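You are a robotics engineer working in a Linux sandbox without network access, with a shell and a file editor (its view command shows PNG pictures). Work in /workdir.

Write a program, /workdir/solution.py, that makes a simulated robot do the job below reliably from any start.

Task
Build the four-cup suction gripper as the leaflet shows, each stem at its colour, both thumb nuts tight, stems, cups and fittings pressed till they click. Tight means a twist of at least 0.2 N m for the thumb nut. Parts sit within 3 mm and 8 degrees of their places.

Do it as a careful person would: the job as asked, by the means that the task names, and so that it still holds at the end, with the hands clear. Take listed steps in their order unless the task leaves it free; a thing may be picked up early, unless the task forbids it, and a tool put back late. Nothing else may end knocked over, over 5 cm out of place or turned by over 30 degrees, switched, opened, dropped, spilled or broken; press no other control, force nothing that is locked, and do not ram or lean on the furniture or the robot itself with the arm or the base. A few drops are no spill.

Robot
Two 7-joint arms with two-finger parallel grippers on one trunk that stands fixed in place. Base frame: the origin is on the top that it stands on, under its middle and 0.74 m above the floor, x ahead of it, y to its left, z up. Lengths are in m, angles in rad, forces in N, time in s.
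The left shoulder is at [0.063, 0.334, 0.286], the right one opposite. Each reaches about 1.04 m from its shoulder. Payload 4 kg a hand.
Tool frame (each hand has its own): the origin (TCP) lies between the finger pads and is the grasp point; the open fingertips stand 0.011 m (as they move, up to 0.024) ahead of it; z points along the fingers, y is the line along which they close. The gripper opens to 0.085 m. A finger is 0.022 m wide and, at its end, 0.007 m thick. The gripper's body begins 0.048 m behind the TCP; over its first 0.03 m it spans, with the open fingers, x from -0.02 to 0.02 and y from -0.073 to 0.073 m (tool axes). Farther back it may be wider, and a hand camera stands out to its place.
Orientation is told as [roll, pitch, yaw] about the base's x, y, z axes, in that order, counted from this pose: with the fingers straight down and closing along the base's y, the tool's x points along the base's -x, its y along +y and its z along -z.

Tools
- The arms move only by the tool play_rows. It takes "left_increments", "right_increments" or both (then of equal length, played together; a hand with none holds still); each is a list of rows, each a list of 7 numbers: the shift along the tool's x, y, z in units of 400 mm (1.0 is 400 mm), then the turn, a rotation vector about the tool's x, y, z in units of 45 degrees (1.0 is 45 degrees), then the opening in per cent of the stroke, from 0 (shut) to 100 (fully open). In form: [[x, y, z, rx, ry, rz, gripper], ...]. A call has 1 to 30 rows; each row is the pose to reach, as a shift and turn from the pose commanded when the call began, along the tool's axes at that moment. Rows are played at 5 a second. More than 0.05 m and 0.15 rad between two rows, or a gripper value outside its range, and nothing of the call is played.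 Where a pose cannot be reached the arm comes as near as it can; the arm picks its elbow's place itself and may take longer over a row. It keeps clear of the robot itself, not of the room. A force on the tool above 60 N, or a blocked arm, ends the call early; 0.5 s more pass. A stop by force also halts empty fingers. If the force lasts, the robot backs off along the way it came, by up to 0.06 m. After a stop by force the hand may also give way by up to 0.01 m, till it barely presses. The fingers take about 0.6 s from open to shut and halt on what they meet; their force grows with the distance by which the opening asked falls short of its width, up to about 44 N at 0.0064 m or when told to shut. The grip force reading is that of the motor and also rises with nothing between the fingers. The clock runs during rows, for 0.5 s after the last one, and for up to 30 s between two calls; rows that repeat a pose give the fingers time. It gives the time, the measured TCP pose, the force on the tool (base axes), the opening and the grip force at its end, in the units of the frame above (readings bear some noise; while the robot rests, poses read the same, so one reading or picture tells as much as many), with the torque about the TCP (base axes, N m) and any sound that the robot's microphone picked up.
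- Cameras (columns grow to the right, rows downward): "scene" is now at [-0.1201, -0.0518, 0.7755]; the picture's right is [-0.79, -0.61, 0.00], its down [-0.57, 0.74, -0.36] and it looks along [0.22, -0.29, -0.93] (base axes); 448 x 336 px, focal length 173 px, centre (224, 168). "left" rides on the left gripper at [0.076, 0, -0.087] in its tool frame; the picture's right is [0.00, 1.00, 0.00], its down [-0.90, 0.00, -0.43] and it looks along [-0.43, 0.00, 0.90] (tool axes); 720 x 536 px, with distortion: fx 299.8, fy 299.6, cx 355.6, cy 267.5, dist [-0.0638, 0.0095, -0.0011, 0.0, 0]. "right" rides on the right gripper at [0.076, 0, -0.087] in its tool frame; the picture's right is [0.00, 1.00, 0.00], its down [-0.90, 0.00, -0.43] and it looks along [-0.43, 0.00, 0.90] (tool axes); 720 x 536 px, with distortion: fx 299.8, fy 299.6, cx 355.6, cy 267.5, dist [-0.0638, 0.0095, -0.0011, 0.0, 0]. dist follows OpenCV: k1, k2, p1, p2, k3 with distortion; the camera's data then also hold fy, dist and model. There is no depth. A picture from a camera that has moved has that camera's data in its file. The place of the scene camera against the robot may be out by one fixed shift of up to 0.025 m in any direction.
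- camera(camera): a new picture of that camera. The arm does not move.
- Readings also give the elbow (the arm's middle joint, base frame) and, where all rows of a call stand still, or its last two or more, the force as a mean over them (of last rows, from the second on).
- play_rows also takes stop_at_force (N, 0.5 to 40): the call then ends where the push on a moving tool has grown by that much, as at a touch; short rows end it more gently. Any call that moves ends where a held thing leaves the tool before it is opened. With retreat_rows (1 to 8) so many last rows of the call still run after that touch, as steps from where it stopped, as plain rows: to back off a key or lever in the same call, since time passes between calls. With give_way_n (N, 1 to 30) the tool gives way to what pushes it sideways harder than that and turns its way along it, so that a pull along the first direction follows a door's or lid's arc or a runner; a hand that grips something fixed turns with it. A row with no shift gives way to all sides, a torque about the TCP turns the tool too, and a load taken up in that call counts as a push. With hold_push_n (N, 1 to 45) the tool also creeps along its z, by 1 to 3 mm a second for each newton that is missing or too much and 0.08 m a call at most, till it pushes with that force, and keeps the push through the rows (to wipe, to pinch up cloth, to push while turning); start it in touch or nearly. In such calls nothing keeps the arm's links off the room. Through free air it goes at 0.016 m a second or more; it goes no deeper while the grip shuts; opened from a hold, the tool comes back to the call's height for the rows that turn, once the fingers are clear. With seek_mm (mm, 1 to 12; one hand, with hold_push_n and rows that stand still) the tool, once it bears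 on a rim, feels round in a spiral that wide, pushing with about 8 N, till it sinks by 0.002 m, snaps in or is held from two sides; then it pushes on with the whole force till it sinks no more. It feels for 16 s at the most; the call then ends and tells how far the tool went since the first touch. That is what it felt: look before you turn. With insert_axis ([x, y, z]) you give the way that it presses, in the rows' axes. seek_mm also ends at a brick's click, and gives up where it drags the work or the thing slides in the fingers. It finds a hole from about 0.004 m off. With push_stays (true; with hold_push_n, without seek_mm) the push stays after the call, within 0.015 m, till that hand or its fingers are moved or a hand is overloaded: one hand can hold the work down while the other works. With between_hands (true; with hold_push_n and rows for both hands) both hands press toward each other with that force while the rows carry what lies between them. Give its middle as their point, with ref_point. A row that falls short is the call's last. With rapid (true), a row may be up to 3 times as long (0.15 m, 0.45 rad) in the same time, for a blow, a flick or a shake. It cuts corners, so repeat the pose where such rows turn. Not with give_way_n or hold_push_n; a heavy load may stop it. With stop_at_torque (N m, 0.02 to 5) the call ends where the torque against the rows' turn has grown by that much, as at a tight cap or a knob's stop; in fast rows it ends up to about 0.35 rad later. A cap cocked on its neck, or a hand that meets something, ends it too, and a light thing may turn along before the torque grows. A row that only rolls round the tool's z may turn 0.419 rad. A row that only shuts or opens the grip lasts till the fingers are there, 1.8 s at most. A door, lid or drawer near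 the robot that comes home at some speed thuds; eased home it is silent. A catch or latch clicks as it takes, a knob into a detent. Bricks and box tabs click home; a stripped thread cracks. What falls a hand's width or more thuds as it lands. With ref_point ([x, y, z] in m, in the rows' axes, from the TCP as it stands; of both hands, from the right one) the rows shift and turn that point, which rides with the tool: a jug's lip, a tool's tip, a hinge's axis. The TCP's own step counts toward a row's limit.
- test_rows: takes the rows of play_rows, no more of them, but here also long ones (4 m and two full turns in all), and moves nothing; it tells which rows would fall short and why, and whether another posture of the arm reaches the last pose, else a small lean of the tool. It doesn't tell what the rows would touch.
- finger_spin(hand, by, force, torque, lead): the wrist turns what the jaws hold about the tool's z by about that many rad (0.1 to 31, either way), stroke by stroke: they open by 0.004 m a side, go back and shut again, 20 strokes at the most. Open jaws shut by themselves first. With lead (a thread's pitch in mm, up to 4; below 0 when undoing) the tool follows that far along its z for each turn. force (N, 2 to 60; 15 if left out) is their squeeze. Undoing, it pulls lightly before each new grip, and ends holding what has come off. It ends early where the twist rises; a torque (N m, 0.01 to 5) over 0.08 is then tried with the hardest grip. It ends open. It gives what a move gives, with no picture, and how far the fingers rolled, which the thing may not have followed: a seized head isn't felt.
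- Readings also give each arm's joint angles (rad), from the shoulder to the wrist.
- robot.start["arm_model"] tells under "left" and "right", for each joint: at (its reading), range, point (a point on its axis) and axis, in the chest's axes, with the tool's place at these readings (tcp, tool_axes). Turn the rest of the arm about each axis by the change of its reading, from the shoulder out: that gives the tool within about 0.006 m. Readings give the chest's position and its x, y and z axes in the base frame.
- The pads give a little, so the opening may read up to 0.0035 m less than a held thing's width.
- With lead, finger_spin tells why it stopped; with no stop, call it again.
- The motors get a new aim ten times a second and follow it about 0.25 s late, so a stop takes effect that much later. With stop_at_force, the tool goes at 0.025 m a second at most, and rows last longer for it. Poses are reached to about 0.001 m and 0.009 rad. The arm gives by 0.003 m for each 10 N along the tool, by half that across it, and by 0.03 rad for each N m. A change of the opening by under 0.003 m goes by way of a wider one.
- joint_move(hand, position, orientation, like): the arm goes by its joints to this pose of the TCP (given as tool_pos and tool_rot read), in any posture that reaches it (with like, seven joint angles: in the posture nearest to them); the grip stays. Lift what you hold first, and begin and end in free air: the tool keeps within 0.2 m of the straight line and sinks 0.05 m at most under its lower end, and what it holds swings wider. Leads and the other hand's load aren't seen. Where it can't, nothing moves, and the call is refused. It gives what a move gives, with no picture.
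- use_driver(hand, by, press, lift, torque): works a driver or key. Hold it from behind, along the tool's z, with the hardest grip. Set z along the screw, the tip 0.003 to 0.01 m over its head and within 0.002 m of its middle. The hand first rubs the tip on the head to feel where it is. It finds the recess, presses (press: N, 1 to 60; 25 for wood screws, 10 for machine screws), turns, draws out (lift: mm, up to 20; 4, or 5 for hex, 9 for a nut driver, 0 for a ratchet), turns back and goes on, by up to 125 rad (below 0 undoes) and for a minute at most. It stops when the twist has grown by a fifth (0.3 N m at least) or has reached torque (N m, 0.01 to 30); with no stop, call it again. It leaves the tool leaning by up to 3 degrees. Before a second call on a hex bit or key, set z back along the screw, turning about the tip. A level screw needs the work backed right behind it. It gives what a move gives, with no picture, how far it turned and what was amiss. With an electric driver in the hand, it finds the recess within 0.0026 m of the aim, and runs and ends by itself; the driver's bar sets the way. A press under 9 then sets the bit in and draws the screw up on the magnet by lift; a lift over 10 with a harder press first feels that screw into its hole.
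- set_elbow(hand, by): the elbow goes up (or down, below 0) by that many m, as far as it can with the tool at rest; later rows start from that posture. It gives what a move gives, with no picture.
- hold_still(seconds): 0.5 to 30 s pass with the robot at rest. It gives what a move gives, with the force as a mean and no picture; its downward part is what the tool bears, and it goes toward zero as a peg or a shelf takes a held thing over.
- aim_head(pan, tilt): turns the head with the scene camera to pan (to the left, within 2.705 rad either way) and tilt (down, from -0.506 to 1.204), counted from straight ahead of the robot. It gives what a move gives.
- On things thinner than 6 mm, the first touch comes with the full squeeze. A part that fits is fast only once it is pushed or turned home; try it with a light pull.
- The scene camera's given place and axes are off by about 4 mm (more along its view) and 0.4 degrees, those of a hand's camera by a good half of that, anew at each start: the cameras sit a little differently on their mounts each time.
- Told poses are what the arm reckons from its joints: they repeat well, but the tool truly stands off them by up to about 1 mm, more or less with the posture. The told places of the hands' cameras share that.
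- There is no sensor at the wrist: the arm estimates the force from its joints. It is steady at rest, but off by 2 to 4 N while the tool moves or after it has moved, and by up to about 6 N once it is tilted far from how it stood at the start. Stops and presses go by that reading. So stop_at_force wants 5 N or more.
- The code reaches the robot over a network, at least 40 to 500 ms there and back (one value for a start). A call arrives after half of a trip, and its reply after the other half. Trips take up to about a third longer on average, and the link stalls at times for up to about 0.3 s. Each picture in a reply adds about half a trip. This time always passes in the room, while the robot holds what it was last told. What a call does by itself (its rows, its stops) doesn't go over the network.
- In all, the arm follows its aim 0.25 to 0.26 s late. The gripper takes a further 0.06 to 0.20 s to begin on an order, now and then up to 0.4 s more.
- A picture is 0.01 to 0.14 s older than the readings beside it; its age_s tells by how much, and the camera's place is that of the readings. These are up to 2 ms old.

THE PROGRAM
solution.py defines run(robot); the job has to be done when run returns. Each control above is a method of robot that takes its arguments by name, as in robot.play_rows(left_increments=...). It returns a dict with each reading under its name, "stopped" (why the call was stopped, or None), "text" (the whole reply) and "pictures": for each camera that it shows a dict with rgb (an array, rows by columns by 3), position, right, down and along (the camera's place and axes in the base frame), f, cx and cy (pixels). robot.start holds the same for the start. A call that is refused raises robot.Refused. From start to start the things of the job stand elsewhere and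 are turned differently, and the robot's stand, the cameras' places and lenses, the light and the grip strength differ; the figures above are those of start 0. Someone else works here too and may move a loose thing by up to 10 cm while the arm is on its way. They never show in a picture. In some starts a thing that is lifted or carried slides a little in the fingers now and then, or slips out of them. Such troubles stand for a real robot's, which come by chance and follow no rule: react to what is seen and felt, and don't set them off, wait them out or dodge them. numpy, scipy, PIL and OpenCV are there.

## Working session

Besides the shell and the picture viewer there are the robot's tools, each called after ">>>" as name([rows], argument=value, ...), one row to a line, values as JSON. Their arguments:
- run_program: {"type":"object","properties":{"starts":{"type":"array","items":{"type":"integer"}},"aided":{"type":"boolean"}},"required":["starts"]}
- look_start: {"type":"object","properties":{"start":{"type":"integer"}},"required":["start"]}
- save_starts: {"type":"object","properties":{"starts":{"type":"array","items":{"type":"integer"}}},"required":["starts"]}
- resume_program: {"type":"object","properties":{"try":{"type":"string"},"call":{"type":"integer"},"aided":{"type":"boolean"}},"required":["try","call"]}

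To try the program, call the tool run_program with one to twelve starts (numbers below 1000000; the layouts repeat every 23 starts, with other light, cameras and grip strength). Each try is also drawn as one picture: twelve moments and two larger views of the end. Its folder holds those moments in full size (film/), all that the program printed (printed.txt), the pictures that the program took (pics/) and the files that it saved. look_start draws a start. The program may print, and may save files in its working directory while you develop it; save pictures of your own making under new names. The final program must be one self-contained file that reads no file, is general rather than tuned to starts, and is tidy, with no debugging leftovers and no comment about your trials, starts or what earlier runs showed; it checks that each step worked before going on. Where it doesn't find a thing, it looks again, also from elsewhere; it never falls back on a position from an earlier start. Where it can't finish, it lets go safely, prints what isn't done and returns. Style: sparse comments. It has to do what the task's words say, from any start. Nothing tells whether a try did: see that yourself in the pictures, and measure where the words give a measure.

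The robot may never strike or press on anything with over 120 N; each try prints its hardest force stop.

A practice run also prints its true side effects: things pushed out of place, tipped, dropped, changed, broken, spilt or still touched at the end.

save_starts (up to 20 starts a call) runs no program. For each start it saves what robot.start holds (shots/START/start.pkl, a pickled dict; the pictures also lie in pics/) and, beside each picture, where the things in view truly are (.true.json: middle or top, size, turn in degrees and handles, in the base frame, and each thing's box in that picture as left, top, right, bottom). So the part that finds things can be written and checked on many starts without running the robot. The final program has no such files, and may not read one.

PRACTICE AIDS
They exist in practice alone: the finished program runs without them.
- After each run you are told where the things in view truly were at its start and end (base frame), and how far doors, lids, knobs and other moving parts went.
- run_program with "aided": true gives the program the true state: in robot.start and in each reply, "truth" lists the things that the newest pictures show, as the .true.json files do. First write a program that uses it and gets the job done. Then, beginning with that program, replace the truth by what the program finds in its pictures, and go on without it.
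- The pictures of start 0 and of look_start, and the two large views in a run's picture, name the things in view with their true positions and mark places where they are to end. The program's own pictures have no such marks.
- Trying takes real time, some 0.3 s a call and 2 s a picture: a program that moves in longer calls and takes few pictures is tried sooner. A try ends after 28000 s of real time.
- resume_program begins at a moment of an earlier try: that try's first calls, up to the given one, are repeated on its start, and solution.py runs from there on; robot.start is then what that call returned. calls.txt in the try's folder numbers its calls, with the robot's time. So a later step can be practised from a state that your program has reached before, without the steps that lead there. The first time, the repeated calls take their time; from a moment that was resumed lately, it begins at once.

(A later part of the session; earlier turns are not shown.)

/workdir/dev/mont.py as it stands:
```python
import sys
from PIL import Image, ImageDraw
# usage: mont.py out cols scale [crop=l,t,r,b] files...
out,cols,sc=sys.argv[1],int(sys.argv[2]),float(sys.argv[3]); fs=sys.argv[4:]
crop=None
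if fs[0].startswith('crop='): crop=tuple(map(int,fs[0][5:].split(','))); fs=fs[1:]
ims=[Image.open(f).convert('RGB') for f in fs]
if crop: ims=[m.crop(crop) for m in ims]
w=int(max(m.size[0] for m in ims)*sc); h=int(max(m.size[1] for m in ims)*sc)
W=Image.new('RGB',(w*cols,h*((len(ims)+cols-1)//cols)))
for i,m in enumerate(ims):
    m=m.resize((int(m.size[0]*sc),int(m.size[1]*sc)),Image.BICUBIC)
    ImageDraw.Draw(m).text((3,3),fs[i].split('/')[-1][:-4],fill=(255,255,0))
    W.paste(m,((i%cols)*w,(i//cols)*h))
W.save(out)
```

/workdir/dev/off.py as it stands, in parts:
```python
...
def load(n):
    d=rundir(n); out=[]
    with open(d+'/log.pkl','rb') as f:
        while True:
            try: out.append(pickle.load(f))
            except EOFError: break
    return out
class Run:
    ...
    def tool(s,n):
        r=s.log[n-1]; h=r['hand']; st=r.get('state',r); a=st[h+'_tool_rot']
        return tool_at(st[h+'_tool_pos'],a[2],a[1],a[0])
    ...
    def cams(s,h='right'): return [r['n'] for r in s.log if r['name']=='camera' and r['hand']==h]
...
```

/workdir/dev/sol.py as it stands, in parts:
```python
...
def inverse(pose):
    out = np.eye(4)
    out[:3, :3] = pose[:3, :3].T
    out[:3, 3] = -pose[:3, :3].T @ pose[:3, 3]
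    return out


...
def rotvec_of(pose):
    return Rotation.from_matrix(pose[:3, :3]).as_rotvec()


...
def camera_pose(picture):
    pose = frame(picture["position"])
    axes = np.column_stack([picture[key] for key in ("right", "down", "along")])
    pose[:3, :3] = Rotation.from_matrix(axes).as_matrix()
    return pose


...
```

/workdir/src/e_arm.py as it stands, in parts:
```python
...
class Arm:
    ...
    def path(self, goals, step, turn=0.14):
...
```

```bash
cd /workdir && cat src/e_arm.py dev/dbg.py dev/off.py
```

```text
# ---------------------------------------------------------------- arms

STROKE = 0.085
SCATTER = np.diag(np.repeat((0.4 * MM, 0.0015), 3) ** 2)
INNER_REACH = 0.235


class Link:
    """The robot and its latest readings."""

    def __init__(self, robot):
        self.robot, self.state = robot, robot.start

    def call(self, name, **arguments):
        reply = getattr(self.robot, name)(**arguments)
        if "clock" in reply:
            self.state = reply
        return reply


class Arm:
    def __init__(self, link, hand):
        self.link, self.hand = link, hand
        self.lose_aim()
        self.grip = STROKE
        self.shoulder = np.add(link.state["arm_model"][hand]["point"][0], link.state["chest position"])[:2]
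        self.eye = Eye(link.state["pictures"][hand], self.pose)

    def read(self, name):
        return self.link.state[f"{self.hand}_{name}"]

    @property
    def pose(self):
        roll, pitch, yaw = self.read("tool_rot")
        return tool_at(self.read("tool_pos"), yaw, pitch, roll)

    @property
    def opening(self):
        return self.read("opening")

    @property
    def force(self):
        return np.array(self.read("ft_force"))

    def rows(self, poses):
        steps = [inverse(self.aim) @ pose for pose in poses]
        percent = float(np.clip(100 * self.grip / STROKE, 0, 100))
        rows = [[*(step[:3, 3] / 0.4), *(rotvec_of(step) / (np.pi / 4)), percent] for step in steps]
        return {f"{self.hand}_increments": np.array(rows).tolist()}

    def play(self, poses, free=True, **options):
        reply = self.link.call("play_rows", **self.rows(poses), **options)
        if reply["stopped"] or "hold_push_n" in options or "out of reach" in reply["text"]:
            self.lose_aim()
        else:
            self.follow_aim(poses[-1], free)
        return reply

    def lose_aim(self):
        self.aim, self.doubt = self.pose, np.diag(np.repeat((2 * MM, 0.01), 3) ** 2)

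    def follow_aim(self, aim, free):
        """Rows count from the commanded pose, which is not told: filter it from the readings in free air."""
        lever = np.eye(6)
        lever[:3, 3:] = np.cross(np.eye(3), self.aim[:3, 3] - aim[:3, 3])
        self.aim, self.doubt = aim, lever @ self.doubt @ lever.T + SCATTER / 100
        if free:
            error = np.r_[self.pose[:3, 3] - aim[:3, 3], rotvec_of(self.pose @ inverse(aim))]
            weight = np.linalg.inv(self.doubt + SCATTER)
            if error @ weight @ error > 40:
                return self.lose_aim()
            change = self.doubt @ weight @ error
            self.doubt = self.doubt - self.doubt @ weight @ self.doubt
            self.aim = frame(aim[:3, 3] + change[:3], change[3:]) @ shifted(aim, -aim[:3, 3])

    def path(self, goals, step, turn=0.14):
        poses, here = [], self.aim
        for goal in goals:
            shift, spin = goal[:3, 3] - here[:3, 3], rotvec_of(inverse(here) @ goal)
            count = int(max(norm(shift) / step, norm(spin) / turn)) + 1
            poses += [shifted(here, shift * k) @ frame(rotvec=spin * k) for k in np.arange(1, count + 1) / count]
            here = goal
        return poses

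    def move(self, *goals, step=0.045, rest=0, **options):
        poses = self.path(goals, step) + [goals[-1]] * rest
        while len(poses) > 22:
            reply = self.play(poses[:20], free=False)
            poses = poses[20:]
            if reply["stopped"]:
                return reply
        return self.play(poses, **options)

    def travel(self, goal, height, rest=1):
        """Up to the height, round the shoulder to the goal, and down."""
        start, end = (at_height(pose, max(height, pose[2, 3])) for pose in (self.aim, goal))
        turn = wrap(yaw_of(end) - 2.6) - wrap(yaw_of(start) - 2.6)
        lean = rotvec_of(inverse(flat(0, 0, 0, turn) @ start) @ end)
        inner = min(INNER_REACH, *(norm(pose[:2, 3] - self.shoulder) for pose in (start, end)))
        count = int(max(apart(start, end) / 0.036, (abs(turn) + norm(lean)) / 0.135)) + 1
        poses = [start]
        for k in np.arange(1, count + 1) / count:
            pose = flat(0, 0, 0, k * turn) @ start @ frame(rotvec=k * lean)
            pose[:3, 3] = (1 - k) * start[:3, 3] + k * end[:3, 3]
            out = pose[:2, 3] - self.shoulder
            pose[:2, 3] = self.shoulder + out * max(1, inner / norm(out))
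            poses.append(pose)
        return self.move(*poses, goal, rest=rest)

    def set_grip(self, width, **options):
        self.grip = width
        return self.play([self.aim], **options)

    def look(self):
        picture = self.link.call("camera", camera=self.hand)["pictures"][self.hand]
        return Shot(picture, self.eye, self.opening)


# ---- development only
import pickle as _pk, os as _os
np.set_printoptions(precision=4, suppress=True, linewidth=170)
_call = Link.call
LOG = []
VERBOSE = [True]
def _logged(self, name, **a):
    r = _call(self, name, **a)
    n = len(LOG) + 1
    h = a.get('hand') or a.get('camera') or ('left' if 'left_increments' in a else 'right')
    rec = {k: v for k, v in r.items() if k != 'pictures'}
    rec.update(n=n, name=name, args=a, hand=h)
    if name == 'camera':
        pic = dict(r['pictures'][h]); _os.makedirs('my', exist_ok=True)
        cv2.imwrite(f'my/{n:04d}.png', np.asarray(pic.pop('rgb'))[..., ::-1], [cv2.IMWRITE_PNG_COMPRESSION, 1])
        rec['pic'] = pic; rec['state'] = {k: v for k, v in self.state.items() if k not in ('pictures', 'truth')}
    LOG.append(rec)
    with open('log.pkl', 'ab') as f: _pk.dump(rec, f)
    if 'clock' in r:
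        extra = {k: v for k, v in r.items() if not k.startswith(('left_', 'right_', 'chest', 'left joints', 'right joints', 'head')) and k not in ('text', 'truth', 'pictures', 'clock') and v is not None}
        opt = {k: v for k, v in a.items() if 'increments' not in k and k != 'hand'}
        line = f"#{n} {r['clock']} {h[0]} {'' if name == 'play_rows' else name} {opt or ''} p{[round(1000 * v, 1) for v in r[h + '_tool_pos']]} r{r[h + '_tool_rot']} F{r[h + '_ft_force']} o{r[h + '_opening']} g{r[h + '_grip_force']} {extra or ''}"
    else:
        line = f"#{n} {name} {h} {r['text'] if name != 'camera' else ''}"
    with open('trace.txt', 'a') as f: f.write(line + '\n')
    if VERBOSE[0]: print(line)
    return r
Link.call = _logged
def truth(link, name):
    for r in reversed([link.robot.start] + LOG):
        t = [t for t in r.get('truth', []) if t['name'] == name]
        if t: return t
    return []
def tpose(t): return flat(t['centre'][0], t['centre'][1], t['foot_top_z'][0], t['yaw'] * DEG)
def note(*a):
    line = ' '.join(str(x) for x in a)
    with open('trace.txt', 'a') as f: f.write('   ' + line + '\n')
    if VERBOSE[0]: print('  ', line)

import sys, pickle, glob, os
sys.path.insert(0,'/workdir/dev')
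from sol import *
np.set_printoptions(precision=4, suppress=True, linewidth=170)
def rundir(n): return glob.glob(f'/workdir/runs/{int(n):03d}_*')[0]
def load(n):
    d=rundir(n); out=[]
    with open(d+'/log.pkl','rb') as f:
        while True:
            try: out.append(pickle.load(f))
            except EOFError: break
    return out
class Run:
    def __init__(s,n): s.d=rundir(n); s.log=load(n); s.eyes={}; s.c={}
    def tool(s,n):
        r=s.log[n-1]; h=r['hand']; st=r.get('state',r); a=st[h+'_tool_rot']
        return tool_at(st[h+'_tool_pos'],a[2],a[1],a[0])
    def shot(s,n):
        if n in s.c: return s.c[n]
        r=s.log[n-1]; h=r['hand']; pic=dict(r['pic']); pic['rgb']=cv2.imread(f'{s.d}/my/{n:04d}.png')[...,::-1]
        if h not in s.eyes:
            s.eyes[h]=Eye(pic,s.tool(n))
            if os.path.exists(f'{s.d}/eye_{h}.pkl'): s.eyes[h].told,s.eyes[h].mount=pickle.load(open(f'{s.d}/eye_{h}.pkl','rb'))
        if len(s.c)>40: s.c.clear()
        s.c[n]=Shot(pic,s.eyes[h],r['state'][h+'_opening']); s.c[n].n=n; return s.c[n]
    def cams(s,h='right'): return [r['n'] for r in s.log if r['name']=='camera' and r['hand']==h]
def draw(sights,zoom=3,box=None,pad=12,mask=False,size=None,label=None):
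    sh=sights[0].shot if not isinstance(sights,Shot) else sights
    if isinstance(sights,Shot): sights=[]
    px=[s.pixels[s.visible()] for s in sights]
    if box is None:
        a=np.concatenate(px) if px else np.zeros((0,2))
        box=(0,0,720,536) if len(a)==0 else (max(0,int(a[:,0].min())-pad),max(0,int(a[:,1].min())-pad),min(720,int(a[:,0].max())+pad),min(536,int(a[:,1].max())+pad))
    if size: zoom=min(size[0]/(box[2]-box[0]),size[1]/(box[3]-box[1]))
    im=sh.rgb.copy()
    if mask: im[...,2]+=60*(1-sh.free)
    im=cv2.resize(np.clip(im[box[1]:box[3],box[0]:box[2]],0,255).astype(np.uint8),None,fx=zoom,fy=zoom,interpolation=cv2.INTER_CUBIC)
    for p in px:
        for u,v in p: cv2.circle(im,(int(((u-box[0]+.5)*zoom-.5)*8),int(((v-box[1]+.5)*zoom-.5)*8)),8,(255,0,255),-1,cv2.LINE_AA,3)
    cv2.putText(im,label or str(getattr(sh,'n','')),(2,12),0,0.45,(255,255,0),1)
    return im
def mont(ims,cols,out='/tmp/m.png'):
    h=max(i.shape[0] for i in ims); w=max(i.shape[1] for i in ims)
    W=np.zeros((h*((len(ims)+cols-1)//cols),w*cols,3),np.uint8)
    for k,i in enumerate(ims): W[k//cols*h:k//cols*h+i.shape[0],k%cols*w:k%cols*w+i.shape[1]]=i
    cv2.imwrite(out,W[...,::-1])
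class FShape(Shape):
    def ring(self, radius, z, x=0.0):
        angle = np.linspace(0, 2 * np.pi, 30, endpoint=False); cos, sin = np.cos(angle), np.sin(angle)
        return self.edge(np.c_[x + radius * cos, radius * sin, z + 0 * cos], np.c_[-sin, cos, 0 * cos])
    def turned(self, profile, x=0.0):
        profile = np.array(profile, float); self.profiles.append((x * MM, profile * MM))
        for a, b in zip(profile, profile[1:]):
            if a[1]!=b[1]: self.cones += [(x * MM, *((a + (b - a) * (k + 0.5) / 5) * MM), (b[0] - a[0]) / (b[1] - a[1])) for k in range(5)]
        return self
```

```bash
cd /workdir && cat dev/e2.py dev/e3.py dev/kin.py; cat runs/011_start8/trace.txt | cut -c1-400
```

```text
CACHE='/workdir/dev/cache.pkl'
class T:
    def __init__(s,robot):
        s.L=Link(robot)
        fresh=robot.start['clock']==0
        if not fresh:
            s.c=_pk.load(open(CACHE,'rb')); st=robot.start
            st['arm_model']=s.c['model']; st['pictures']={h:s.c['pic'] for h in ('left','right')}
        s.l=Arm(s.L,'left'); s.r=Arm(s.L,'right')
        if fresh: s.c={'model':robot.start['arm_model'],'pic':robot.start['pictures']['right']}
        else: s.r.eye.told,s.r.eye.mount=s.c['eye']; s.r.grip=s.r.opening if s.r.read('grip_force')<3 else 0; s.body=s.c['body']
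    def setup(s):
        r,l,L=s.r,s.l,s.L; sh=[]
        for p,y in (([0.18,-0.58,0.12],90),([0.16,-0.62,0.10],180),([0.18,-0.66,0.12],250)):
            r.travel(tool_at(p,y*DEG),0.12); sh.append(r.look())
        G=tpose(truth(L,'gasket')[0]); P=tpose(truth(L,'port plate')[0]); e=r.eye
        def scene(v):
            m=e.told@frame(v[:3],v[3:6])
            return [Sight(q,o,X,camera=q.tool@m) for q in sh for o,X in ((GASKET.shape,G@flat(v[6],v[7],v[8],v[9])),(PLATE.shape,P@flat(v[10],v[11],v[8],v[12])))]
        v,sc=fit(scene,[.002]*3+[.005]*3+[.003,.003,.0001,.02,.003,.003,.02],(8,6,4,3,2,1.5,1.5)); note('cal',sc,v*1000)
        e.mount=e.told@frame(v[:3],v[3:6])
        r.travel(tool_at([0.2,-0.66,0.15],np.pi),0.12)
        b=tpose(truth(L,'gripper body')[0]); c=b[:3,3]; a=yaw_of(b)
        l.move(tool_at([c[0]+0.03,c[1]+0.06,0.13],a,0.44),tool_at([c[0],c[1]+0.02,0.085],a,0.44),rest=1)
        l.move(tool_at([c[0],c[1]+0.005,0.04],a,0.44),step=0.02)
        l.set_grip(0)
        l.move(tool_at([0.32,-0.305,0.041],np.pi/2,0.44),step=0.008,rest=3,free=False)
        l.set_grip(STROKE,free=False)
        l.move(raised(l.aim,0.06))
        l.move(tool_at([0.45,0.35,0.25],np.pi/2))
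        r.travel(tool_at([0.32,-0.31,0.12],np.pi),0.12); q=r.look()
        s.body=tpose(truth(L,'gripper body')[0]); s.refit(q)
        s.c.update(eye=(e.told,e.mount),body=s.body); _pk.dump(s.c,open(CACHE,'wb'))
    def refit(s,q,others=(),plate=False):
        def scene(v):
            B=s.body@flat(*v); Pl=raised(B,GASKET_TOP*MM)
            Ga=raised(B,BODY_TOP*MM)
            if plate=='g': return [Sight(q,GASKET.shape,Ga,others),Sight(q,BODY,B,others+((GASKET.shape,Ga),))]
            return [Sight(q,PLATE.shape,Pl,others)] if plate else [Sight(q,BODY,B,others)]
        v,sc=fit(scene,[.003,.003,.0005,.02]); s.body=s.body@flat(*v); note('body',round(sc,2),v*1000,s.body[:3,3],yaw_of(s.body)/DEG)
    def settle(s,goal,tol=0.00025):
        for i in range(3):
            if apart_flat(s.r.pose,goal)<tol and apart(s.r.pose,goal)<2*tol: break
            s.r.move(goal)
    def pick(s,kind,P,yaw=np.pi,H=0.13,grip=0):
        r=s.r; up=kind.tips*MM+finger_reach(kind.width*MM); r.grip=(kind.width+14)*MM
        r.travel(tool_at(P[:3,3]+UP*(kind.height*MM+0.05),yaw),H); q=r.look()
        sheet=kind in (GASKET,PLATE)
        v,sc=fit(lambda v:[Sight(q,kind.shape,P@flat(v[0],v[1],0,v[2]))],[.003,.003,.02 if sheet else 1e-6]); P=P@flat(v[0],v[1],0,v[2]); note('part',kind.name,round(sc,2),v*1000,P[:3,3])
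        if sheet: yaw=yaw_of(P)
        G=tool_at(P[:3,3]+UP*up,yaw)
        r.move(at_height(G,r.aim[2,3]-0.01),G,step=0.012,rest=1)
        r.set_grip(grip)
        held=inverse(r.pose)@P; note('held',held[:3,3]*1000)
        if not sheet: held[:3,:3]=np.diag([-1.,1,-1])
        held[1,3]=0
        r.move(raised(r.aim,0.02),step=0.007)
        return held
    def inhand(s,q,kind,held):
        piv=frame((0,0,0.018))
        H=lambda v: piv@frame(v[:3],v[3:])@inverse(piv)@held
        v,sc=fit(lambda v:[Sight(q,kind.shape,q.tool@H(v))],[.001,.001,.001,.02,.05,.02],(4,3,2,1.5)); note('inhand',round(sc,2),v*1000)
        t=[t for t in LOG[-1].get('truth',[]) if kind.name in t['name'] and norm(np.array(t['centre'])-q.tool[:3,3])<0.05]
        note('expect',apply(q.tool@held,(0,0,kind.height*MM/2)),[(k['centre'],k['tilt']) for k in t])
        return H(v)
    def bring(s,kind,held,u,z,gap=30,plate=False,H=0.13):
        r=s.r; sheet=kind in (GASKET,PLATE)
        tool=lambda z:s.body@flat(u*MM,0,z*MM,0 if sheet else np.pi/2)@inverse(held)
        r.travel(shifted(tool(z+gap),(-0.06,0,0.03) if sheet else (0,0,0)),H); q=r.look(); s.refit(q,((kind.shape,q.tool@held),),plate); h=s.inhand(q,kind,held)
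        held=h if sheet else frame(h[:3,3],(0,np.pi,0))
        r.move(tool(z+gap-8),tool(z+2),step=0.01,rest=1); note('goal',tool(z)[:3,3]*1000)
        return tool
    def check(s,name,H=0.12):
        s.r.move(at_height(s.r.aim,H),step=0.02); s.r.look()
        note('truth',[(t['name'],t['centre'],t['foot_top_z'],t['tilt'],t['yaw']) for t in LOG[-1]['truth'] if (name in t['name'] or 'body' in t['name']) and -0.46<t['centre'][1]<-0.15])
def run(robot):
    VERBOSE[0]=False
    s=T(robot); r=s.r; r.grip=0.07
    P=flat(.114,-.62,.02,np.pi/2)
    held=s.pick(PLATE,P,np.pi/2,H=0.11); tool=s.bring(PLATE,held,0,STUD_TOP,gap=25,H=0.11,plate='g')
    r.move(tool(GASKET_TOP+1),step=0.002,stop_at_force=8)
    r.set_grip(0.07); s.check('')
    VERBOSE[0]=True
    held=s.pick(NUT,flat(.248,-.59,.008),H=0.11); tool=s.bring(NUT,held,-64,STUD_TOP,H=0.11,plate=True)
    r.move(tool(PLATE_TOP),step=0.001,stop_at_force=6)
    r.look(); note(truth(s.L,'thumb nut'))
    for i in range(4):
        q=s.L.call('finger_spin',hand='right',by=25,lead=1.0,torque=0.3); r.lose_aim()
        r.look(); note(truth(s.L,'thumb nut')[0],r.read('torque'),r.read('joint angles'))
        if 'twist' in q['text']: break
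    r.grip=0.04
    s.check('nut')
import numpy as np, pickle
from scipy.spatial.transform import Rotation as Rot
from scipy.optimize import least_squares
R0=np.diag([-1.,1,-1])
def rmat(rpy): return Rot.from_euler('xyz',rpy).as_matrix()@R0
def rpy(R): return Rot.from_matrix(R@R0).as_euler('xyz')
class Kin:
    def __init__(s,start,h):
        m=start['arm_model'][h]; s.c=np.array(start['chest position'])
        s.at=np.array(m['at']); s.rng=np.array(m['range']); s.pt=np.array(m['point'])+s.c
        s.ax=np.array(m['axis']); s.ax/=np.linalg.norm(s.ax,axis=1)[:,None]
        s.tcp=np.array(m['tcp'])+s.c; s.R=np.array(m['tool_axes']).T
    def fk(s,q,full=False):
        R=np.eye(3);t=np.zeros(3);P=[]
        for i in range(7):
            P.append(R@s.pt[i]+t)
            Ri=Rot.from_rotvec(s.ax[i]*(q[i]-s.at[i])).as_matrix()
            t=t+R@(s.pt[i]-Ri@s.pt[i]);R=R@Ri
        return (R@s.tcp+t,R@s.R,P) if full else (R@s.tcp+t,R@s.R)
    def ik(s,p,R,q0,m=0.0):
        def f(q):
            a,B=s.fk(q); return np.r_[a-p,0.3*Rot.from_matrix(B@R.T).as_rotvec(),1e-4*(q-q0)]
        r=least_squares(f,np.clip(q0,s.rng[:,0]+m+1e-6,s.rng[:,1]-m-1e-6),bounds=(s.rng[:,0]+m,s.rng[:,1]-m))
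        return r.x,np.linalg.norm(r.fun[:6])
#1 115.2 r   p[113.9, -619.6, 79.0] r[0.003, -0.005, 1.573] F[-0.7, -1.1, 1.5] o0.0663 g0.1 
#2 camera right 
   part port plate 0.79 [-1.3007  0.7823 -1.0251] [ 0.1132 -0.6213  0.02  ]
#3 117.4 r   p[114.2, -621.7, 41.1] r[0.003, -0.003, 1.573] F[-0.7, 0.0, 1.6] o0.0663 g0.1 
#4 119.3 r   p[113.6, -621.6, 41.0] r[0.002, 0.0, 1.567] F[0.0, -0.4, 0.0] o0.0521 g31.9 
   held [-0.2978  0.3414 21.0007]
#5 120.7 r   p[113.8, -621.9, 61.0] r[0.002, 0.0, 1.567] F[-0.6, 1.2, -2.5] o0.0521 g31.5 
#6 124.2 r   p[256.1, -310.4, 136.5] r[0.002, 0.0, 1.567] F[0.6, -0.6, -3.3] o0.0521 g31.3 
#7 camera right 
   body 0.56 [ 0.3239 -0.5243  0.0197 -1.1567] [ 0.3166 -0.3099 -0.0001] 90.14852475272701
   inhand 0.84 [-1.2909 -0.6611  0.4111  2.6033 -2.9898  0.4738]
   expect [ 0.2551 -0.3108  0.1203] [([0.256, -0.308, 0.12], 0)]
#8 127.7 r   p[316.0, -312.0, 84.1] r[0.002, 0.0, 1.567] F[-0.6, -1.4, -0.6] o0.0521 g31.7 
   goal [ 315.9928 -311.4372   82.36  ]
#9 131.0 r  {'stop_at_force': 8} p[316.2, -311.8, 60.2] r[0.005, 0.003, 1.567] F[-0.8, -1.2, -0.4] o0.0521 g32.1 
#10 132.4 r   p[316.2, -311.7, 60.3] r[0.005, 0.003, 1.576] F[-0.4, -0.4, 2.8] o0.0709 g0.0 
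#11 133.7 r   p[316.4, -311.0, 120.6] r[0.004, 0.003, 1.574] F[-1.4, -0.6, 0.0] o0.0709 g0.1 
#12 camera right 
   truth [('gripper body', [0.317, -0.309, 0.03], [0.0, 0.061], 0, 90.0), ('filter plug', [0.317, -0.404, 0.027], [0.02, 0.034], 0, -95.0), ('filter plug', [0.317, -0.341, 0.027], [0.02, 0.034], 0, -93.0), ('gasket', [0.317, -0.309, 0.037], [0.035, 0.039], 0, 90.0), ('port plate', [0.317, -0.309, 0.044], [0.039, 0.049], 0, 90.0)]
#13 138.3 r   p[247.8, -589.9, 73.1] r[0.0, 0.0, -3.138] F[0.7, -0.2, 0.8] o0.0388 g0.0 
#14 camera right 
   part thumb nut 0.76 [-0.0522 -1.202  -0.    ] [ 0.2479 -0.5912  0.008 ]
#15 140.5 r   p[248.3, -591.3, 35.9] r[0.0, 0.0, -3.14] F[-0.2, -0.5, 0.8] o0.0388 g0.0 
#16 141.8 r   p[248.1, -591.2, 35.9] r[0.0, -0.002, -3.14] F[-2.3, -0.7, 0.2] o0.0256 g32.1 
   held [-0.0964  0.0017 27.9002]
#17 143.2 r   p[247.5, -591.2, 55.5] r[0.0, 0.0, -3.141] F[-1.5, 0.5, -0.9] o0.0256 g31.5 
#18 146.1 r   p[317.2, -373.3, 118.9] r[0.0, 0.0, -3.14] F[-1.2, -1.4, -0.5] o0.0256 g31.8 
#19 camera right 
   body 0.92 [-0.6546  0.4306  0.439   2.6488] [ 0.3161 -0.3106  0.0004] 90.30028996606646
   inhand 0.78 [ 0.3838 -0.5837 -0.0517 -3.1326 28.4707  0.0529]
   expect [ 0.3163 -0.3754  0.0982] [([0.317, -0.373, 0.098], 0)]
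#20 148.3 r   p[315.4, -374.4, 91.0] r[0.0, -0.002, -3.14] F[-0.3, -0.6, 0.8] o0.0256 g32.3 
   goal [ 315.903  -375.1137   89.2278]
#21 150.2 r  {'stop_at_force': 6} p[316.2, -375.0, 88.6] r[0.0, 0.0, -3.14] F[-0.2, -0.2, 0.5] o0.0256 g32.3 {'stopped': "stopped in row 6 (right hand): the force on the tool changed by as much as was asked; the commanded pose now lies on the row's line, as far along as the tool got", 'stopped in row 6 (right hand)': "the force on the tool changed by as much as was asked; the commanded pose now li
#22 camera right 
   [{'name': 'thumb nut', 'centre': [0.248, -0.65, 0.016], 'size': [0.026, 0.024, 0.015], 'yaw': -90.0, 'tilt': 0, 'foot_top_z': [0.008, 0.023]}, {'name': 'thumb nut', 'centre': [0.316, -0.375, 0.068], 'size': [0.026, 0.024, 0.015], 'yaw': -90.0, 'tilt': 0, 'foot_top_z': [0.061, 0.076]}]
#23 175.3 r finger_spin {'by': 25, 'lead': 1.0, 'torque': 0.3} p[308.0, -376.6, 87.5] r[0.025, -0.002, 1.752] F[-0.6, 0.3, 0.1] o0.0148 g31.8 {'stopped': 'the grip shut on nothing', 'fingers rolled': 4.538, 'strokes': 2}
#24 camera right 
   {'name': 'thumb nut', 'centre': [0.307, -0.375, 0.061], 'size': [0.026, 0.024, 0.015], 'yaw': -69.0, 'tilt': 86, 'foot_top_z': [0.045, 0.077]} [-0.23, 0.03, -0.18] [0.38, 0.374, 0.716, 2.426, -0.496, 0.503, -0.642]
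#25 199.8 r finger_spin {'by': 25, 'lead': 1.0, 'torque': 0.3} p[313.3, -366.7, 85.2] r[0.024, 0.0, 1.583] F[0.2, -1.3, -0.3] o0.0 g25.8 {'stopped': 'the grip shut on nothing', 'fingers rolled': 3.316, 'strokes': 2}
#26 camera right 
   {'name': 'thumb nut', 'centre': [0.298, -0.386, 0.061], 'size': [0.026, 0.024, 0.015], 'yaw': 176.0, 'tilt': 90, 'foot_top_z': [0.045, 0.077]} [-0.02, 0.19, -0.08] [0.754, 0.611, 1.274, 2.426, -0.894, 0.764, -0.353]
#27 202.5 r finger_spin {'by': 25, 'lead': 1.0, 'torque': 0.3} p[313.3, -366.7, 85.2] r[0.024, 0.0, 1.583] F[0.6, -0.7, 0.0] o0.0 g25.5 {'stopped': 'the jaws are shut, and hold nothing', 'fingers rolled': 0.0, 'strokes': 0}
#28 camera right 
   {'name': 'thumb nut', 'centre': [0.298, -0.386, 0.061], 'size': [0.026, 0.024, 0.015], 'yaw': 176.0, 'tilt': 90, 'foot_top_z': [0.045, 0.077]} [-0.1, 0.28, -0.07] [0.754, 0.611, 1.274, 2.426, -0.894, 0.764, -0.353]
#29 205.1 r finger_spin {'by': 25, 'lead': 1.0, 'torque': 0.3} p[313.3, -366.7, 85.2] r[0.024, 0.0, 1.583] F[0.3, -1.7, 0.2] o0.0 g25.3 {'stopped': 'the jaws are shut, and hold nothing', 'fingers rolled': 0.0, 'strokes': 0}
#30 camera right 
   {'name': 'thumb nut', 'centre': [0.298, -0.386, 0.061], 'size': [0.026, 0.024, 0.015], 'yaw': 176.0, 'tilt': 90, 'foot_top_z': [0.045, 0.077]} [0.02, 0.26, -0.07] [0.754, 0.611, 1.274, 2.426, -0.894, 0.764, -0.353]
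#31 206.7 r   p[312.9, -367.2, 120.3] r[0.023, 0.0, 1.583] F[0.0, 0.9, 0.8] o0.0401 g0.1 
#32 camera right 
   truth [('gripper body', [0.317, -0.309, 0.03], [0.0, 0.061], 0, 90.0), ('thumb nut', [0.298, -0.386, 0.061], [0.045, 0.077], 90, 176.0)]
```

```bash
cd /workdir && python3 dev/mont.py /tmp/m.png 2 3 crop=240,200,480,400 runs/011_start8/my/0014.png runs/011_start8/my/0019.png runs/011_start8/my/0022.png runs/011_start8/my/0024.png; python3 - <<'E'
import json,glob
for f in sorted(glob.glob('/workdir/shots/8/pics/*.true.json'))[:3]:
    d=json.load(open(f))
    print(f)
    for t in (d if isinstance(d,list) else d.get('things',d)): print('  ',t)
E
```

```text
/workdir/shots/8/pics/000_left.true.json
   {'name': 'gripper body', 'centre': [0.208, -0.311, 0.03], 'size': [0.284, 0.104, 0.061], 'yaw': 99.0, 'tilt': 0, 'foot_top_z': [0.0, 0.061]}
   {'name': 'filter plug', 'centre': [0.247, -0.725, 0.015], 'size': [0.018, 0.018, 0.014], 'yaw': -90.0, 'tilt': 0, 'foot_top_z': [0.008, 0.022]}
   {'name': 'filter plug', 'centre': [0.29, -0.695, 0.015], 'size': [0.018, 0.018, 0.014], 'yaw': -90.0, 'tilt': 0, 'foot_top_z': [0.008, 0.022]}
   {'name': 'filter plug', 'centre': [0.29, -0.545, 0.015], 'size': [0.018, 0.018, 0.014], 'yaw': -90.0, 'tilt': 0, 'foot_top_z': [0.008, 0.022]}
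   {'name': 'filter plug', 'centre': [0.247, -0.515, 0.015], 'size': [0.018, 0.018, 0.014], 'yaw': -90.0, 'tilt': 0, 'foot_top_z': [0.008, 0.022]}
   {'name': 'gasket', 'centre': [0.196, -0.62, 0.022], 'size': [0.228, 0.052, 0.004], 'yaw': 90.0, 'tilt': 0, 'foot_top_z': [0.02, 0.024]}
   {'name': 'port plate', 'centre': [0.114, -0.62, 0.025], 'size': [0.228, 0.052, 0.01], 'yaw': 90.0, 'tilt': 0, 'foot_top_z': [0.02, 0.03]}
   {'name': 'thumb nut', 'centre': [0.248, -0.65, 0.016], 'size': [0.026, 0.024, 0.015], 'yaw': -90.0, 'tilt': 0, 'foot_top_z': [0.008, 0.023]}
   {'name': 'thumb nut', 'centre': [0.248, -0.59, 0.016], 'size': [0.026, 0.024, 0.015], 'yaw': -90.0, 'tilt': 0, 'foot_top_z': [0.008, 0.023]}
   {'name': 'hose coupler', 'centre': [0.267, -0.07, 0.031], 'size': [0.017, 0.018, 0.04], 'yaw': 90.0, 'tilt': 0, 'foot_top_z': [0.011, 0.051]}
   {'name': 'vacuum sensor', 'centre': [0.267, 0.0, 0.029], 'size': [0.021, 0.021, 0.035], 'yaw': 90.0, 'tilt': 0, 'foot_top_z': [0.011, 0.046]}
   {'name': 'brass silencer', 'centre': [0.267, 0.07, 0.033], 'size': [0.017, 0.018, 0.043], 'yaw': 90.0, 'tilt': 0, 'foot_top_z': [0.011, 0.054]}
   {'name': 'red cup stem', 'centre': [0.122, 0.03, 0.038], 'size': [0.016, 0.016, 0.053], 'yaw': 90.0, 'tilt': 0, 'foot_top_z': [0.011, 0.064]}
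   {'name': 'green cup stem', 'centre': [0.122, 0.09, 0.038], 'size': [0.016, 0.016, 0.053], 'yaw': 90.0, 'tilt': 0, 'foot_top_z': [0.011, 0.064]}
   {'name': 'bellows cup', 'centre': [0.194, -0.09, 0.025], 'size': [0.034, 0.034, 0.034], 'yaw': -90.0, 'tilt': 0, 'foot_top_z': [0.008, 0.042]}
   {'name': 'bellows cup', 'centre': [0.194, -0.03, 0.025], 'size': [0.034, 0.034, 0.034], 'yaw': -90.0, 'tilt': 0, 'foot_top_z': [0.008, 0.042]}
/workdir/shots/8/pics/000_right.true.json
   {'name': 'gripper body', 'centre': [0.208, -0.311, 0.03], 'size': [0.284, 0.104, 0.061], 'yaw': 99.0, 'tilt': 0, 'foot_top_z': [0.0, 0.061], 'box': [520, -19, 725, 42]}
   {'name': 'filter plug', 'centre': [0.247, -0.725, 0.015], 'size': [0.018, 0.018, 0.014], 'yaw': -90.0, 'tilt': 0, 'foot_top_z': [0.008, 0.022], 'box': [210, -21, 236, -4]}
   {'name': 'filter plug', 'centre': [0.29, -0.695, 0.015], 'size': [0.018, 0.018, 0.014], 'yaw': -90.0, 'tilt': 0, 'foot_top_z': [0.008, 0.022], 'box': [249, 22, 272, 48]}
   {'name': 'filter plug', 'centre': [0.29, -0.545, 0.015], 'size': [0.018, 0.018, 0.014], 'yaw': -90.0, 'tilt': 0, 'foot_top_z': [0.008, 0.022], 'box': [410, 22, 432, 48]}
   {'name': 'filter plug', 'centre': [0.247, -0.515, 0.015], 'size': [0.018, 0.018, 0.014], 'yaw': -90.0, 'tilt': 0, 'foot_top_z': [0.008, 0.022], 'box': [446, -22, 471, -4]}
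   {'name': 'gasket', 'centre': [0.196, -0.62, 0.022], 'size': [0.228, 0.052, 0.004], 'yaw': 90.0, 'tilt': 0, 'foot_top_z': [0.02, 0.024]}
   {'name': 'port plate', 'centre': [0.114, -0.62, 0.025], 'size': [0.228, 0.052, 0.01], 'yaw': 90.0, 'tilt': 0, 'foot_top_z': [0.02, 0.03]}
   {'name': 'thumb nut', 'centre': [0.248, -0.65, 0.016], 'size': [0.026, 0.024, 0.015], 'yaw': -90.0, 'tilt': 0, 'foot_top_z': [0.008, 0.023], 'box': [290, -23, 321, -2]}
   {'name': 'thumb nut', 'centre': [0.248, -0.59, 0.016], 'size': [0.026, 0.024, 0.015], 'yaw': -90.0, 'tilt': 0, 'foot_top_z': [0.008, 0.023], 'box': [360, -24, 390, -2]}
   {'name': 'hose coupler', 'centre': [0.267, -0.07, 0.031], 'size': [0.017, 0.018, 0.04], 'yaw': 90.0, 'tilt': 0, 'foot_top_z': [0.011, 0.051]}
   {'name': 'vacuum sensor', 'centre': [0.267, 0.0, 0.029], 'size': [0.021, 0.021, 0.035], 'yaw': 90.0, 'tilt': 0, 'foot_top_z': [0.011, 0.046]}
   {'name': 'brass silencer', 'centre': [0.267, 0.07, 0.033], 'size': [0.017, 0.018, 0.043], 'yaw': 90.0, 'tilt': 0, 'foot_top_z': [0.011, 0.054]}
   {'name': 'red cup stem', 'centre': [0.122, 0.03, 0.038], 'size': [0.016, 0.016, 0.053], 'yaw': 90.0, 'tilt': 0, 'foot_top_z': [0.011, 0.064]}
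   {'name': 'green cup stem', 'centre': [0.122, 0.09, 0.038], 'size': [0.016, 0.016, 0.053], 'yaw': 90.0, 'tilt': 0, 'foot_top_z': [0.011, 0.064]}
   {'name': 'bellows cup', 'centre': [0.194, -0.09, 0.025], 'size': [0.034, 0.034, 0.034], 'yaw': -90.0, 'tilt': 0, 'foot_top_z': [0.008, 0.042]}
   {'name': 'bellows cup', 'centre': [0.194, -0.03, 0.025], 'size': [0.034, 0.034, 0.034], 'yaw': -90.0, 'tilt': 0, 'foot_top_z': [0.008, 0.042]}
/workdir/shots/8/pics/000_scene.true.json
   {'name': 'gripper body', 'centre': [0.208, -0.311, 0.03], 'size': [0.284, 0.104, 0.061], 'yaw': 99.0, 'tilt': 0, 'foot_top_z': [0.0, 0.061], 'box': [191, 118, 245, 179]}
   {'name': 'filter plug', 'centre': [0.247, -0.725, 0.015], 'size': [0.018, 0.018, 0.014], 'yaw': -90.0, 'tilt': 0, 'foot_top_z': [0.008, 0.022]}
   {'name': 'filter plug', 'centre': [0.29, -0.695, 0.015], 'size': [0.018, 0.018, 0.014], 'yaw': -90.0, 'tilt': 0, 'foot_top_z': [0.008, 0.022]}
   {'name': 'filter plug', 'centre': [0.29, -0.545, 0.015], 'size': [0.018, 0.018, 0.014], 'yaw': -90.0, 'tilt': 0, 'foot_top_z': [0.008, 0.022]}
   {'name': 'filter plug', 'centre': [0.247, -0.515, 0.015], 'size': [0.018, 0.018, 0.014], 'yaw': -90.0, 'tilt': 0, 'foot_top_z': [0.008, 0.022]}
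   {'name': 'gasket', 'centre': [0.196, -0.62, 0.022], 'size': [0.228, 0.052, 0.004], 'yaw': 90.0, 'tilt': 0, 'foot_top_z': [0.02, 0.024], 'box': [263, 90, 300, 112]}
   {'name': 'port plate', 'centre': [0.114, -0.62, 0.025], 'size': [0.228, 0.052, 0.01], 'yaw': 90.0, 'tilt': 0, 'foot_top_z': [0.02, 0.03], 'box': [288, 100, 315, 129]}
   {'name': 'thumb nut', 'centre': [0.248, -0.65, 0.016], 'size': [0.026, 0.024, 0.015], 'yaw': -90.0, 'tilt': 0, 'foot_top_z': [0.008, 0.023]}
   {'name': 'thumb nut', 'centre': [0.248, -0.59, 0.016], 'size': [0.026, 0.024, 0.015], 'yaw': -90.0, 'tilt': 0, 'foot_top_z': [0.008, 0.023], 'box': [262, 101, 268, 107]}
   {'name': 'hose coupler', 'centre': [0.267, -0.07, 0.031], 'size': [0.017, 0.018, 0.04], 'yaw': 90.0, 'tilt': 0, 'foot_top_z': [0.011, 0.051], 'box': [162, 166, 169, 173]}
   {'name': 'vacuum sensor', 'centre': [0.267, 0.0, 0.029], 'size': [0.021, 0.021, 0.035], 'yaw': 90.0, 'tilt': 0, 'foot_top_z': [0.011, 0.046], 'box': [146, 177, 154, 184]}
   {'name': 'brass silencer', 'centre': [0.267, 0.07, 0.033], 'size': [0.017, 0.018, 0.043], 'yaw': 90.0, 'tilt': 0, 'foot_top_z': [0.011, 0.054], 'box': [130, 189, 137, 196]}
   {'name': 'red cup stem', 'centre': [0.122, 0.03, 0.038], 'size': [0.016, 0.016, 0.053], 'yaw': 90.0, 'tilt': 0, 'foot_top_z': [0.011, 0.064], 'box': [161, 212, 168, 219]}
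   {'name': 'green cup stem', 'centre': [0.122, 0.09, 0.038], 'size': [0.016, 0.016, 0.053], 'yaw': 90.0, 'tilt': 0, 'foot_top_z': [0.011, 0.064], 'box': [146, 224, 154, 230]}
   {'name': 'bellows cup', 'centre': [0.194, -0.09, 0.025], 'size': [0.034, 0.034, 0.034], 'yaw': -90.0, 'tilt': 0, 'foot_top_z': [0.008, 0.042], 'box': [176, 175, 185, 184]}
   {'name': 'bellows cup', 'centre': [0.194, -0.03, 0.025], 'size': [0.034, 0.034, 0.034], 'yaw': -90.0, 'tilt': 0, 'foot_top_z': [0.008, 0.042], 'box': [162, 185, 172, 194]}
```

View /tmp/m.png

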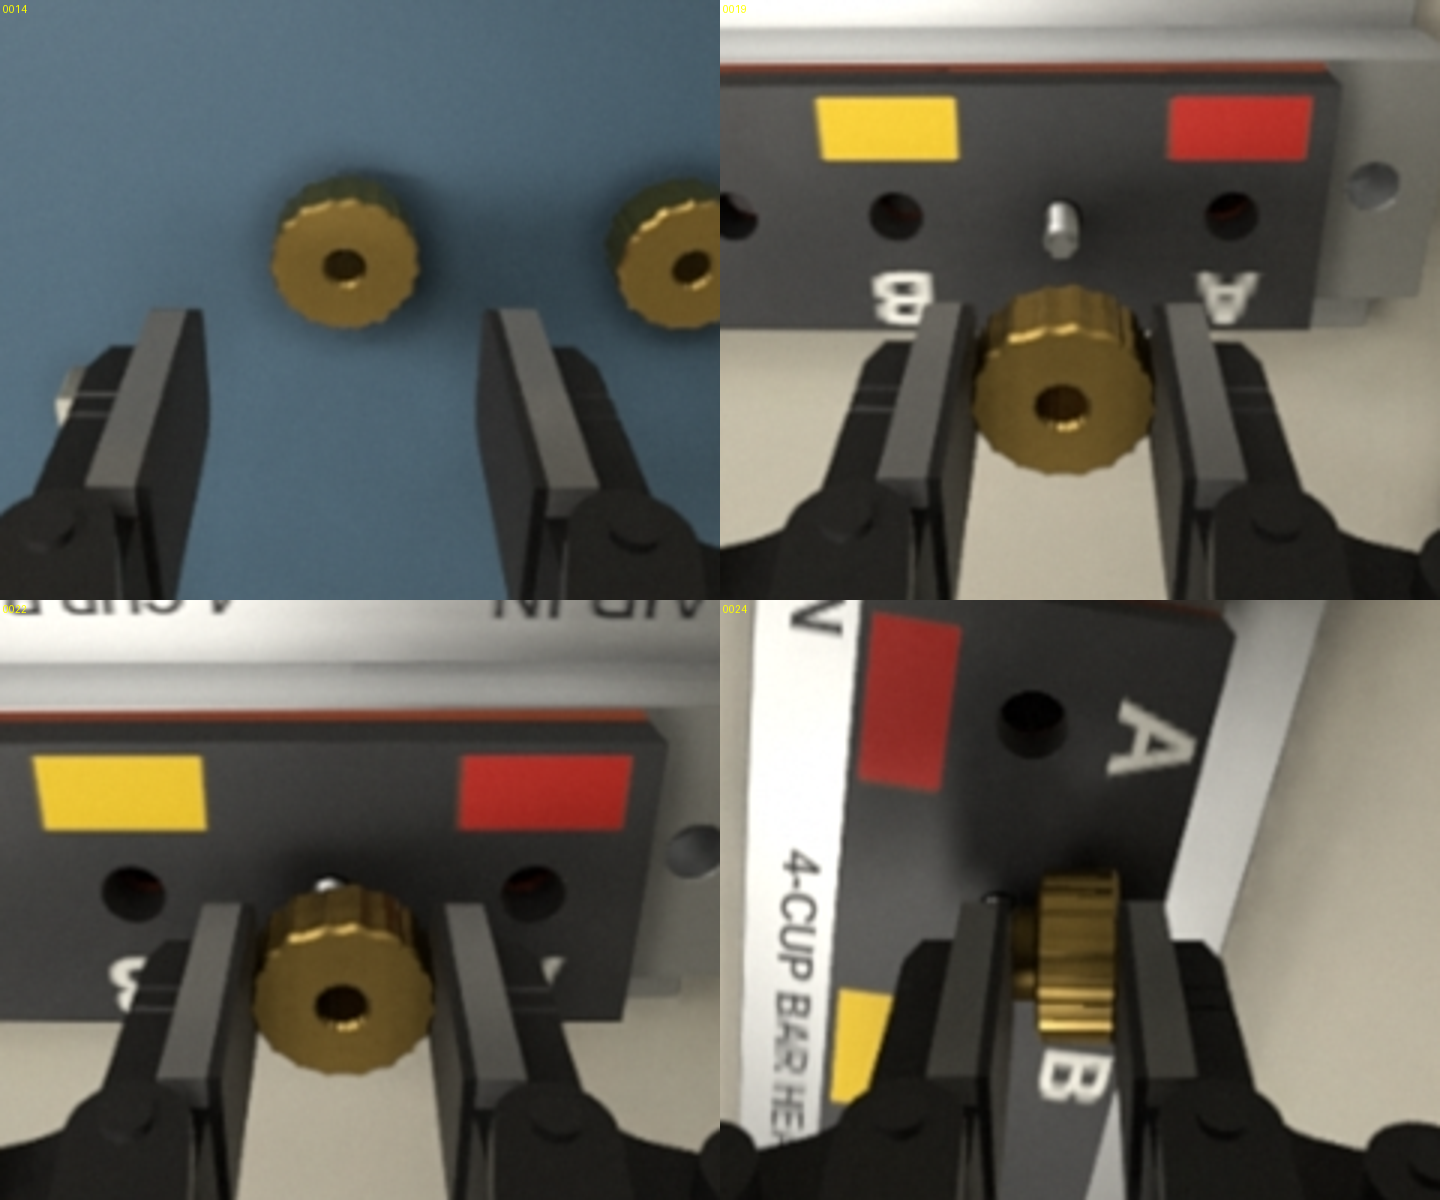

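```bash
cd /workdir && python3 - <<'E'
import sys; sys.path.insert(0,'dev')
from off import *
import pickle
c=pickle.load(open('dev/cache.pkl','rb'))
for n in (9,11):
    R=Run(n)
    for k in R.cams():
        r=R.log[k-1]
        T=camera_pose(r['pic'])@inverse(c['eye'][0]); P=R.tool(k)
        print(n,k,T[:3,3]*1000,(T[:3,3]-P[:3,3])*1000,rotvec_of(T@inverse(P))*1000,r['pic'].get('age_s'),r['state']['right_joint angles'])
print(r['pic'])
E
```

```text
9 2 [ 178.8519 -579.9274  119.9765] [-1.2481 -0.7274 -0.0235] [-2.3136  0.4969 -0.1408] 0.029 [-0.998, 0.251, 0.155, 2.316, -0.075, 0.578, -0.358]
9 4 [ 159.0422 -622.4319  100.1558] [-0.7578 -1.9319  0.2558] [-1.3675 -1.3265  0.2532] 0.037 [-1.405, 0.37, -0.206, 2.244, 0.148, 0.539, 1.086]
9 6 [ 180.4925 -661.814   119.8889] [ 0.1925 -1.614   0.0889] [ 0.17   -2.1465  0.3842] 0.037 [-1.646, 0.447, -0.555, 2.079, 0.358, 0.705, 2.079]
9 16 [ 318.6446 -311.2861  120.8763] [-0.6554 -2.0861  0.1763] [-0.8151 -1.6538  0.9451] 0.029 [-0.25, 0.248, -0.382, 2.347, 0.169, 0.571, -0.264]
9 18 [ 289.6026 -546.7947   71.513 ] [-0.7974 -1.9947 -0.087 ] [-1.2066 -3.1652  0.9391] 0.035 [-0.948, 0.464, -0.25, 2.248, 0.251, 0.457, 0.496]
9 26 [ 316.17   -407.9456   94.5361] [-0.53   -2.1456  0.0361] [-2.6809 -1.5732 -0.5653] 0.045 [-0.538, 0.335, -0.304, 2.361, 0.216, 0.471, 0.065]
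9 34 [ 316.4951 -408.7924  119.8456] [-0.4049 -1.8924 -0.9544] [-0.7779 -2.3988  0.9639] 0.021 [-0.604, 0.26, -0.368, 2.327, 0.173, 0.576, 0.101]
9 36 [ 246.4185 -516.7976   70.9103] [-1.1815 -1.8976  0.0103] [-3.1572 -2.5033  1.5486] 0.024 [-0.965, 0.396, -0.225, 2.407, 0.241, 0.36, 0.529]
9 44 [ 315.7732 -343.612    94.1472] [-0.6268 -1.912   0.2472] [-1.1176 -2.7569  0.5221] 0.035 [-0.33, 0.323, -0.344, 2.396, 0.25, 0.454, -0.216]
9 52 [ 315.3894 -344.396   120.7183] [-0.4106 -1.996  -0.1817] [-1.5891 -1.8043  0.7479] 0.021 [-0.389, 0.243, -0.396, 2.356, 0.173, 0.569, -0.136]
9 54 [ 194.1803 -620.0037   73.1341] [-1.0197 -0.9037 -0.0659] [-3.5401 -0.3778  0.9697] 0.052 [-1.082, 0.445, 0.068, 2.244, -0.065, 0.454, -0.377]
9 62 [ 314.8782 -310.8064  103.8073] [-1.0218 -1.0064  0.2073] [-3.2112 -0.0981  0.3364] 0.042 [0.087, 0.264, 0.017, 2.396, -0.012, 0.478, -1.628]
9 67 [ 313.8294 -311.1915   79.2472] [-1.3706 -0.6915 -0.0528] [-1.346   0.3278  0.2649] 0.027 [0.089, 0.337, 0.019, 2.443, -0.012, 0.342, -1.63]
9 69 [ 314.8944 -311.4088   55.3123] [-1.2056 -1.0088  0.1123] [-1.3881  0.2118  0.738 ] 0.05 [0.105, 0.426, 0.03, 2.459, -0.014, 0.246, -1.634]
9 72 [ 314.3975 -311.1971  120.8222] [-1.5025 -0.8971 -0.2778] [-1.2565  1.0738  0.8486] 0.035 [0.072, 0.209, -0.012, 2.377, 0.023, 0.545, -1.674]
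9 74 [ 112.3881 -620.0402   79.1666] [-0.9119 -0.4402 -0.0334] [-2.4968 -0.8965  0.7478] 0.033 [-1.271, 0.396, 0.152, 2.314, -0.131, 0.442, -0.045]
9 82 [ 314.2954 -309.8337  106.1215] [-1.1046 -0.7337  0.3215] [-2.7638 -0.4737  0.7999] 0.023 [0.119, 0.255, 0.059, 2.398, -0.045, 0.485, -1.588]
9 87 [ 313.5621 -312.365    83.8192] [-1.0379 -0.865  -0.0808] [-2.2335 -0.3424  0.5051] 0.042 [0.077, 0.332, 0.019, 2.417, -0.031, 0.4, -1.597]
9 89 [ 313.2927 -312.3479   81.7357] [-1.0073 -0.8479 -0.0643] [-2.0313  0.2492  0.7405] 0.034 [0.079, 0.337, 0.021, 2.421, -0.031, 0.391, -1.595]
9 92 [ 312.5987 -312.3627  119.7156] [-1.4013 -0.4627  0.3156] [-2.223   0.6733  0.6451] 0.021 [0.089, 0.215, 0.033, 2.374, -0.023, 0.553, -1.604]
11 2 [ 113.1753 -620.3326   78.867 ] [-0.7247 -0.7326 -0.133 ] [-4.1908  1.0087  0.4312] 0.048 [-1.203, 0.4, 0.234, 2.314, -0.201, 0.45, 0.033]
11 7 [ 255.1512 -311.1083  136.3188] [-0.9488 -0.7083 -0.1812] [-2.4184 -0.8098  0.7889] 0.048 [-0.066, 0.056, -0.166, 2.491, 0.016, 0.597, -1.688]
11 12 [ 315.096  -311.5387  120.1295] [-1.304  -0.5387 -0.4705] [-1.9547  0.2131  1.5823] 0.05 [-0.082, 0.227, -0.182, 2.358, 0.082, 0.564, -1.731]
11 14 [ 247.2915 -591.7794   73.2247] [-0.5085 -1.8794  0.1247] [-1.5137 -1.0292 -1.3164] 0.023 [-1.443, 0.555, -0.668, 2.22, 0.651, 0.569, 0.286]
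11 19 [ 316.3719 -375.3438  118.6414] [-0.8281 -2.0438 -0.2586] [-1.3727 -0.806   0.3788] 0.048 [-0.848, 0.344, -0.831, 2.339, 0.445, 0.614, -0.325]
11 22 [ 315.5796 -376.8239   88.5345] [-0.6204 -1.8239 -0.0655] [-1.1824 -0.8941  0.3356] 0.029 [-0.73, 0.417, -0.702, 2.384, 0.574, 0.501, -0.442]
11 24 [ 306.8827 -377.0846   87.5569] [-1.1173 -0.4846  0.0569] [-2.9346 -1.5136  1.3526] 0.031 [0.38, 0.374, 0.716, 2.426, -0.496, 0.503, -0.642]
11 26 [ 311.8718 -367.2223   85.0926] [-1.4282 -0.5223 -0.1074] [-2.0632  1.1177  0.5034] 0.021 [0.754, 0.611, 1.274, 2.426, -0.894, 0.764, -0.353]
11 28 [ 311.873  -367.2242   85.091 ] [-1.427  -0.5242 -0.109 ] [-2.0853  1.1226  0.4819] 0.048 [0.754, 0.611, 1.274, 2.426, -0.894, 0.764, -0.353]
11 30 [ 311.8718 -367.2223   85.0926] [-1.4282 -0.5223 -0.1074] [-2.0632  1.1177  0.5034] 0.042 [0.754, 0.611, 1.274, 2.426, -0.894, 0.764, -0.353]
11 32 [ 311.7118 -367.5322  120.1822] [-1.1882 -0.3322 -0.1178] [-2.1818  1.506   0.6763] 0.049 [0.885, 0.538, 1.433, 2.381, -0.726, 0.846, -0.492]
{'position': array([ 0.3156, -0.4434,  0.2074]), 'right': array([-0.9996, -0.0119,  0.024 ]), 'down': array([-0.0004,  0.9032,  0.4293]), 'along': array([-0.0268,  0.4291, -0.9028]), 'f': 299.8, 'cx': 355.6, 'cy': 267.5, 'fy': 299.6, 'dist': array([-0.0638,  0.0095, -0.0011,  0.    ,  0.    ]), 'model': 'radial', 'age_s': 0.049}
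```

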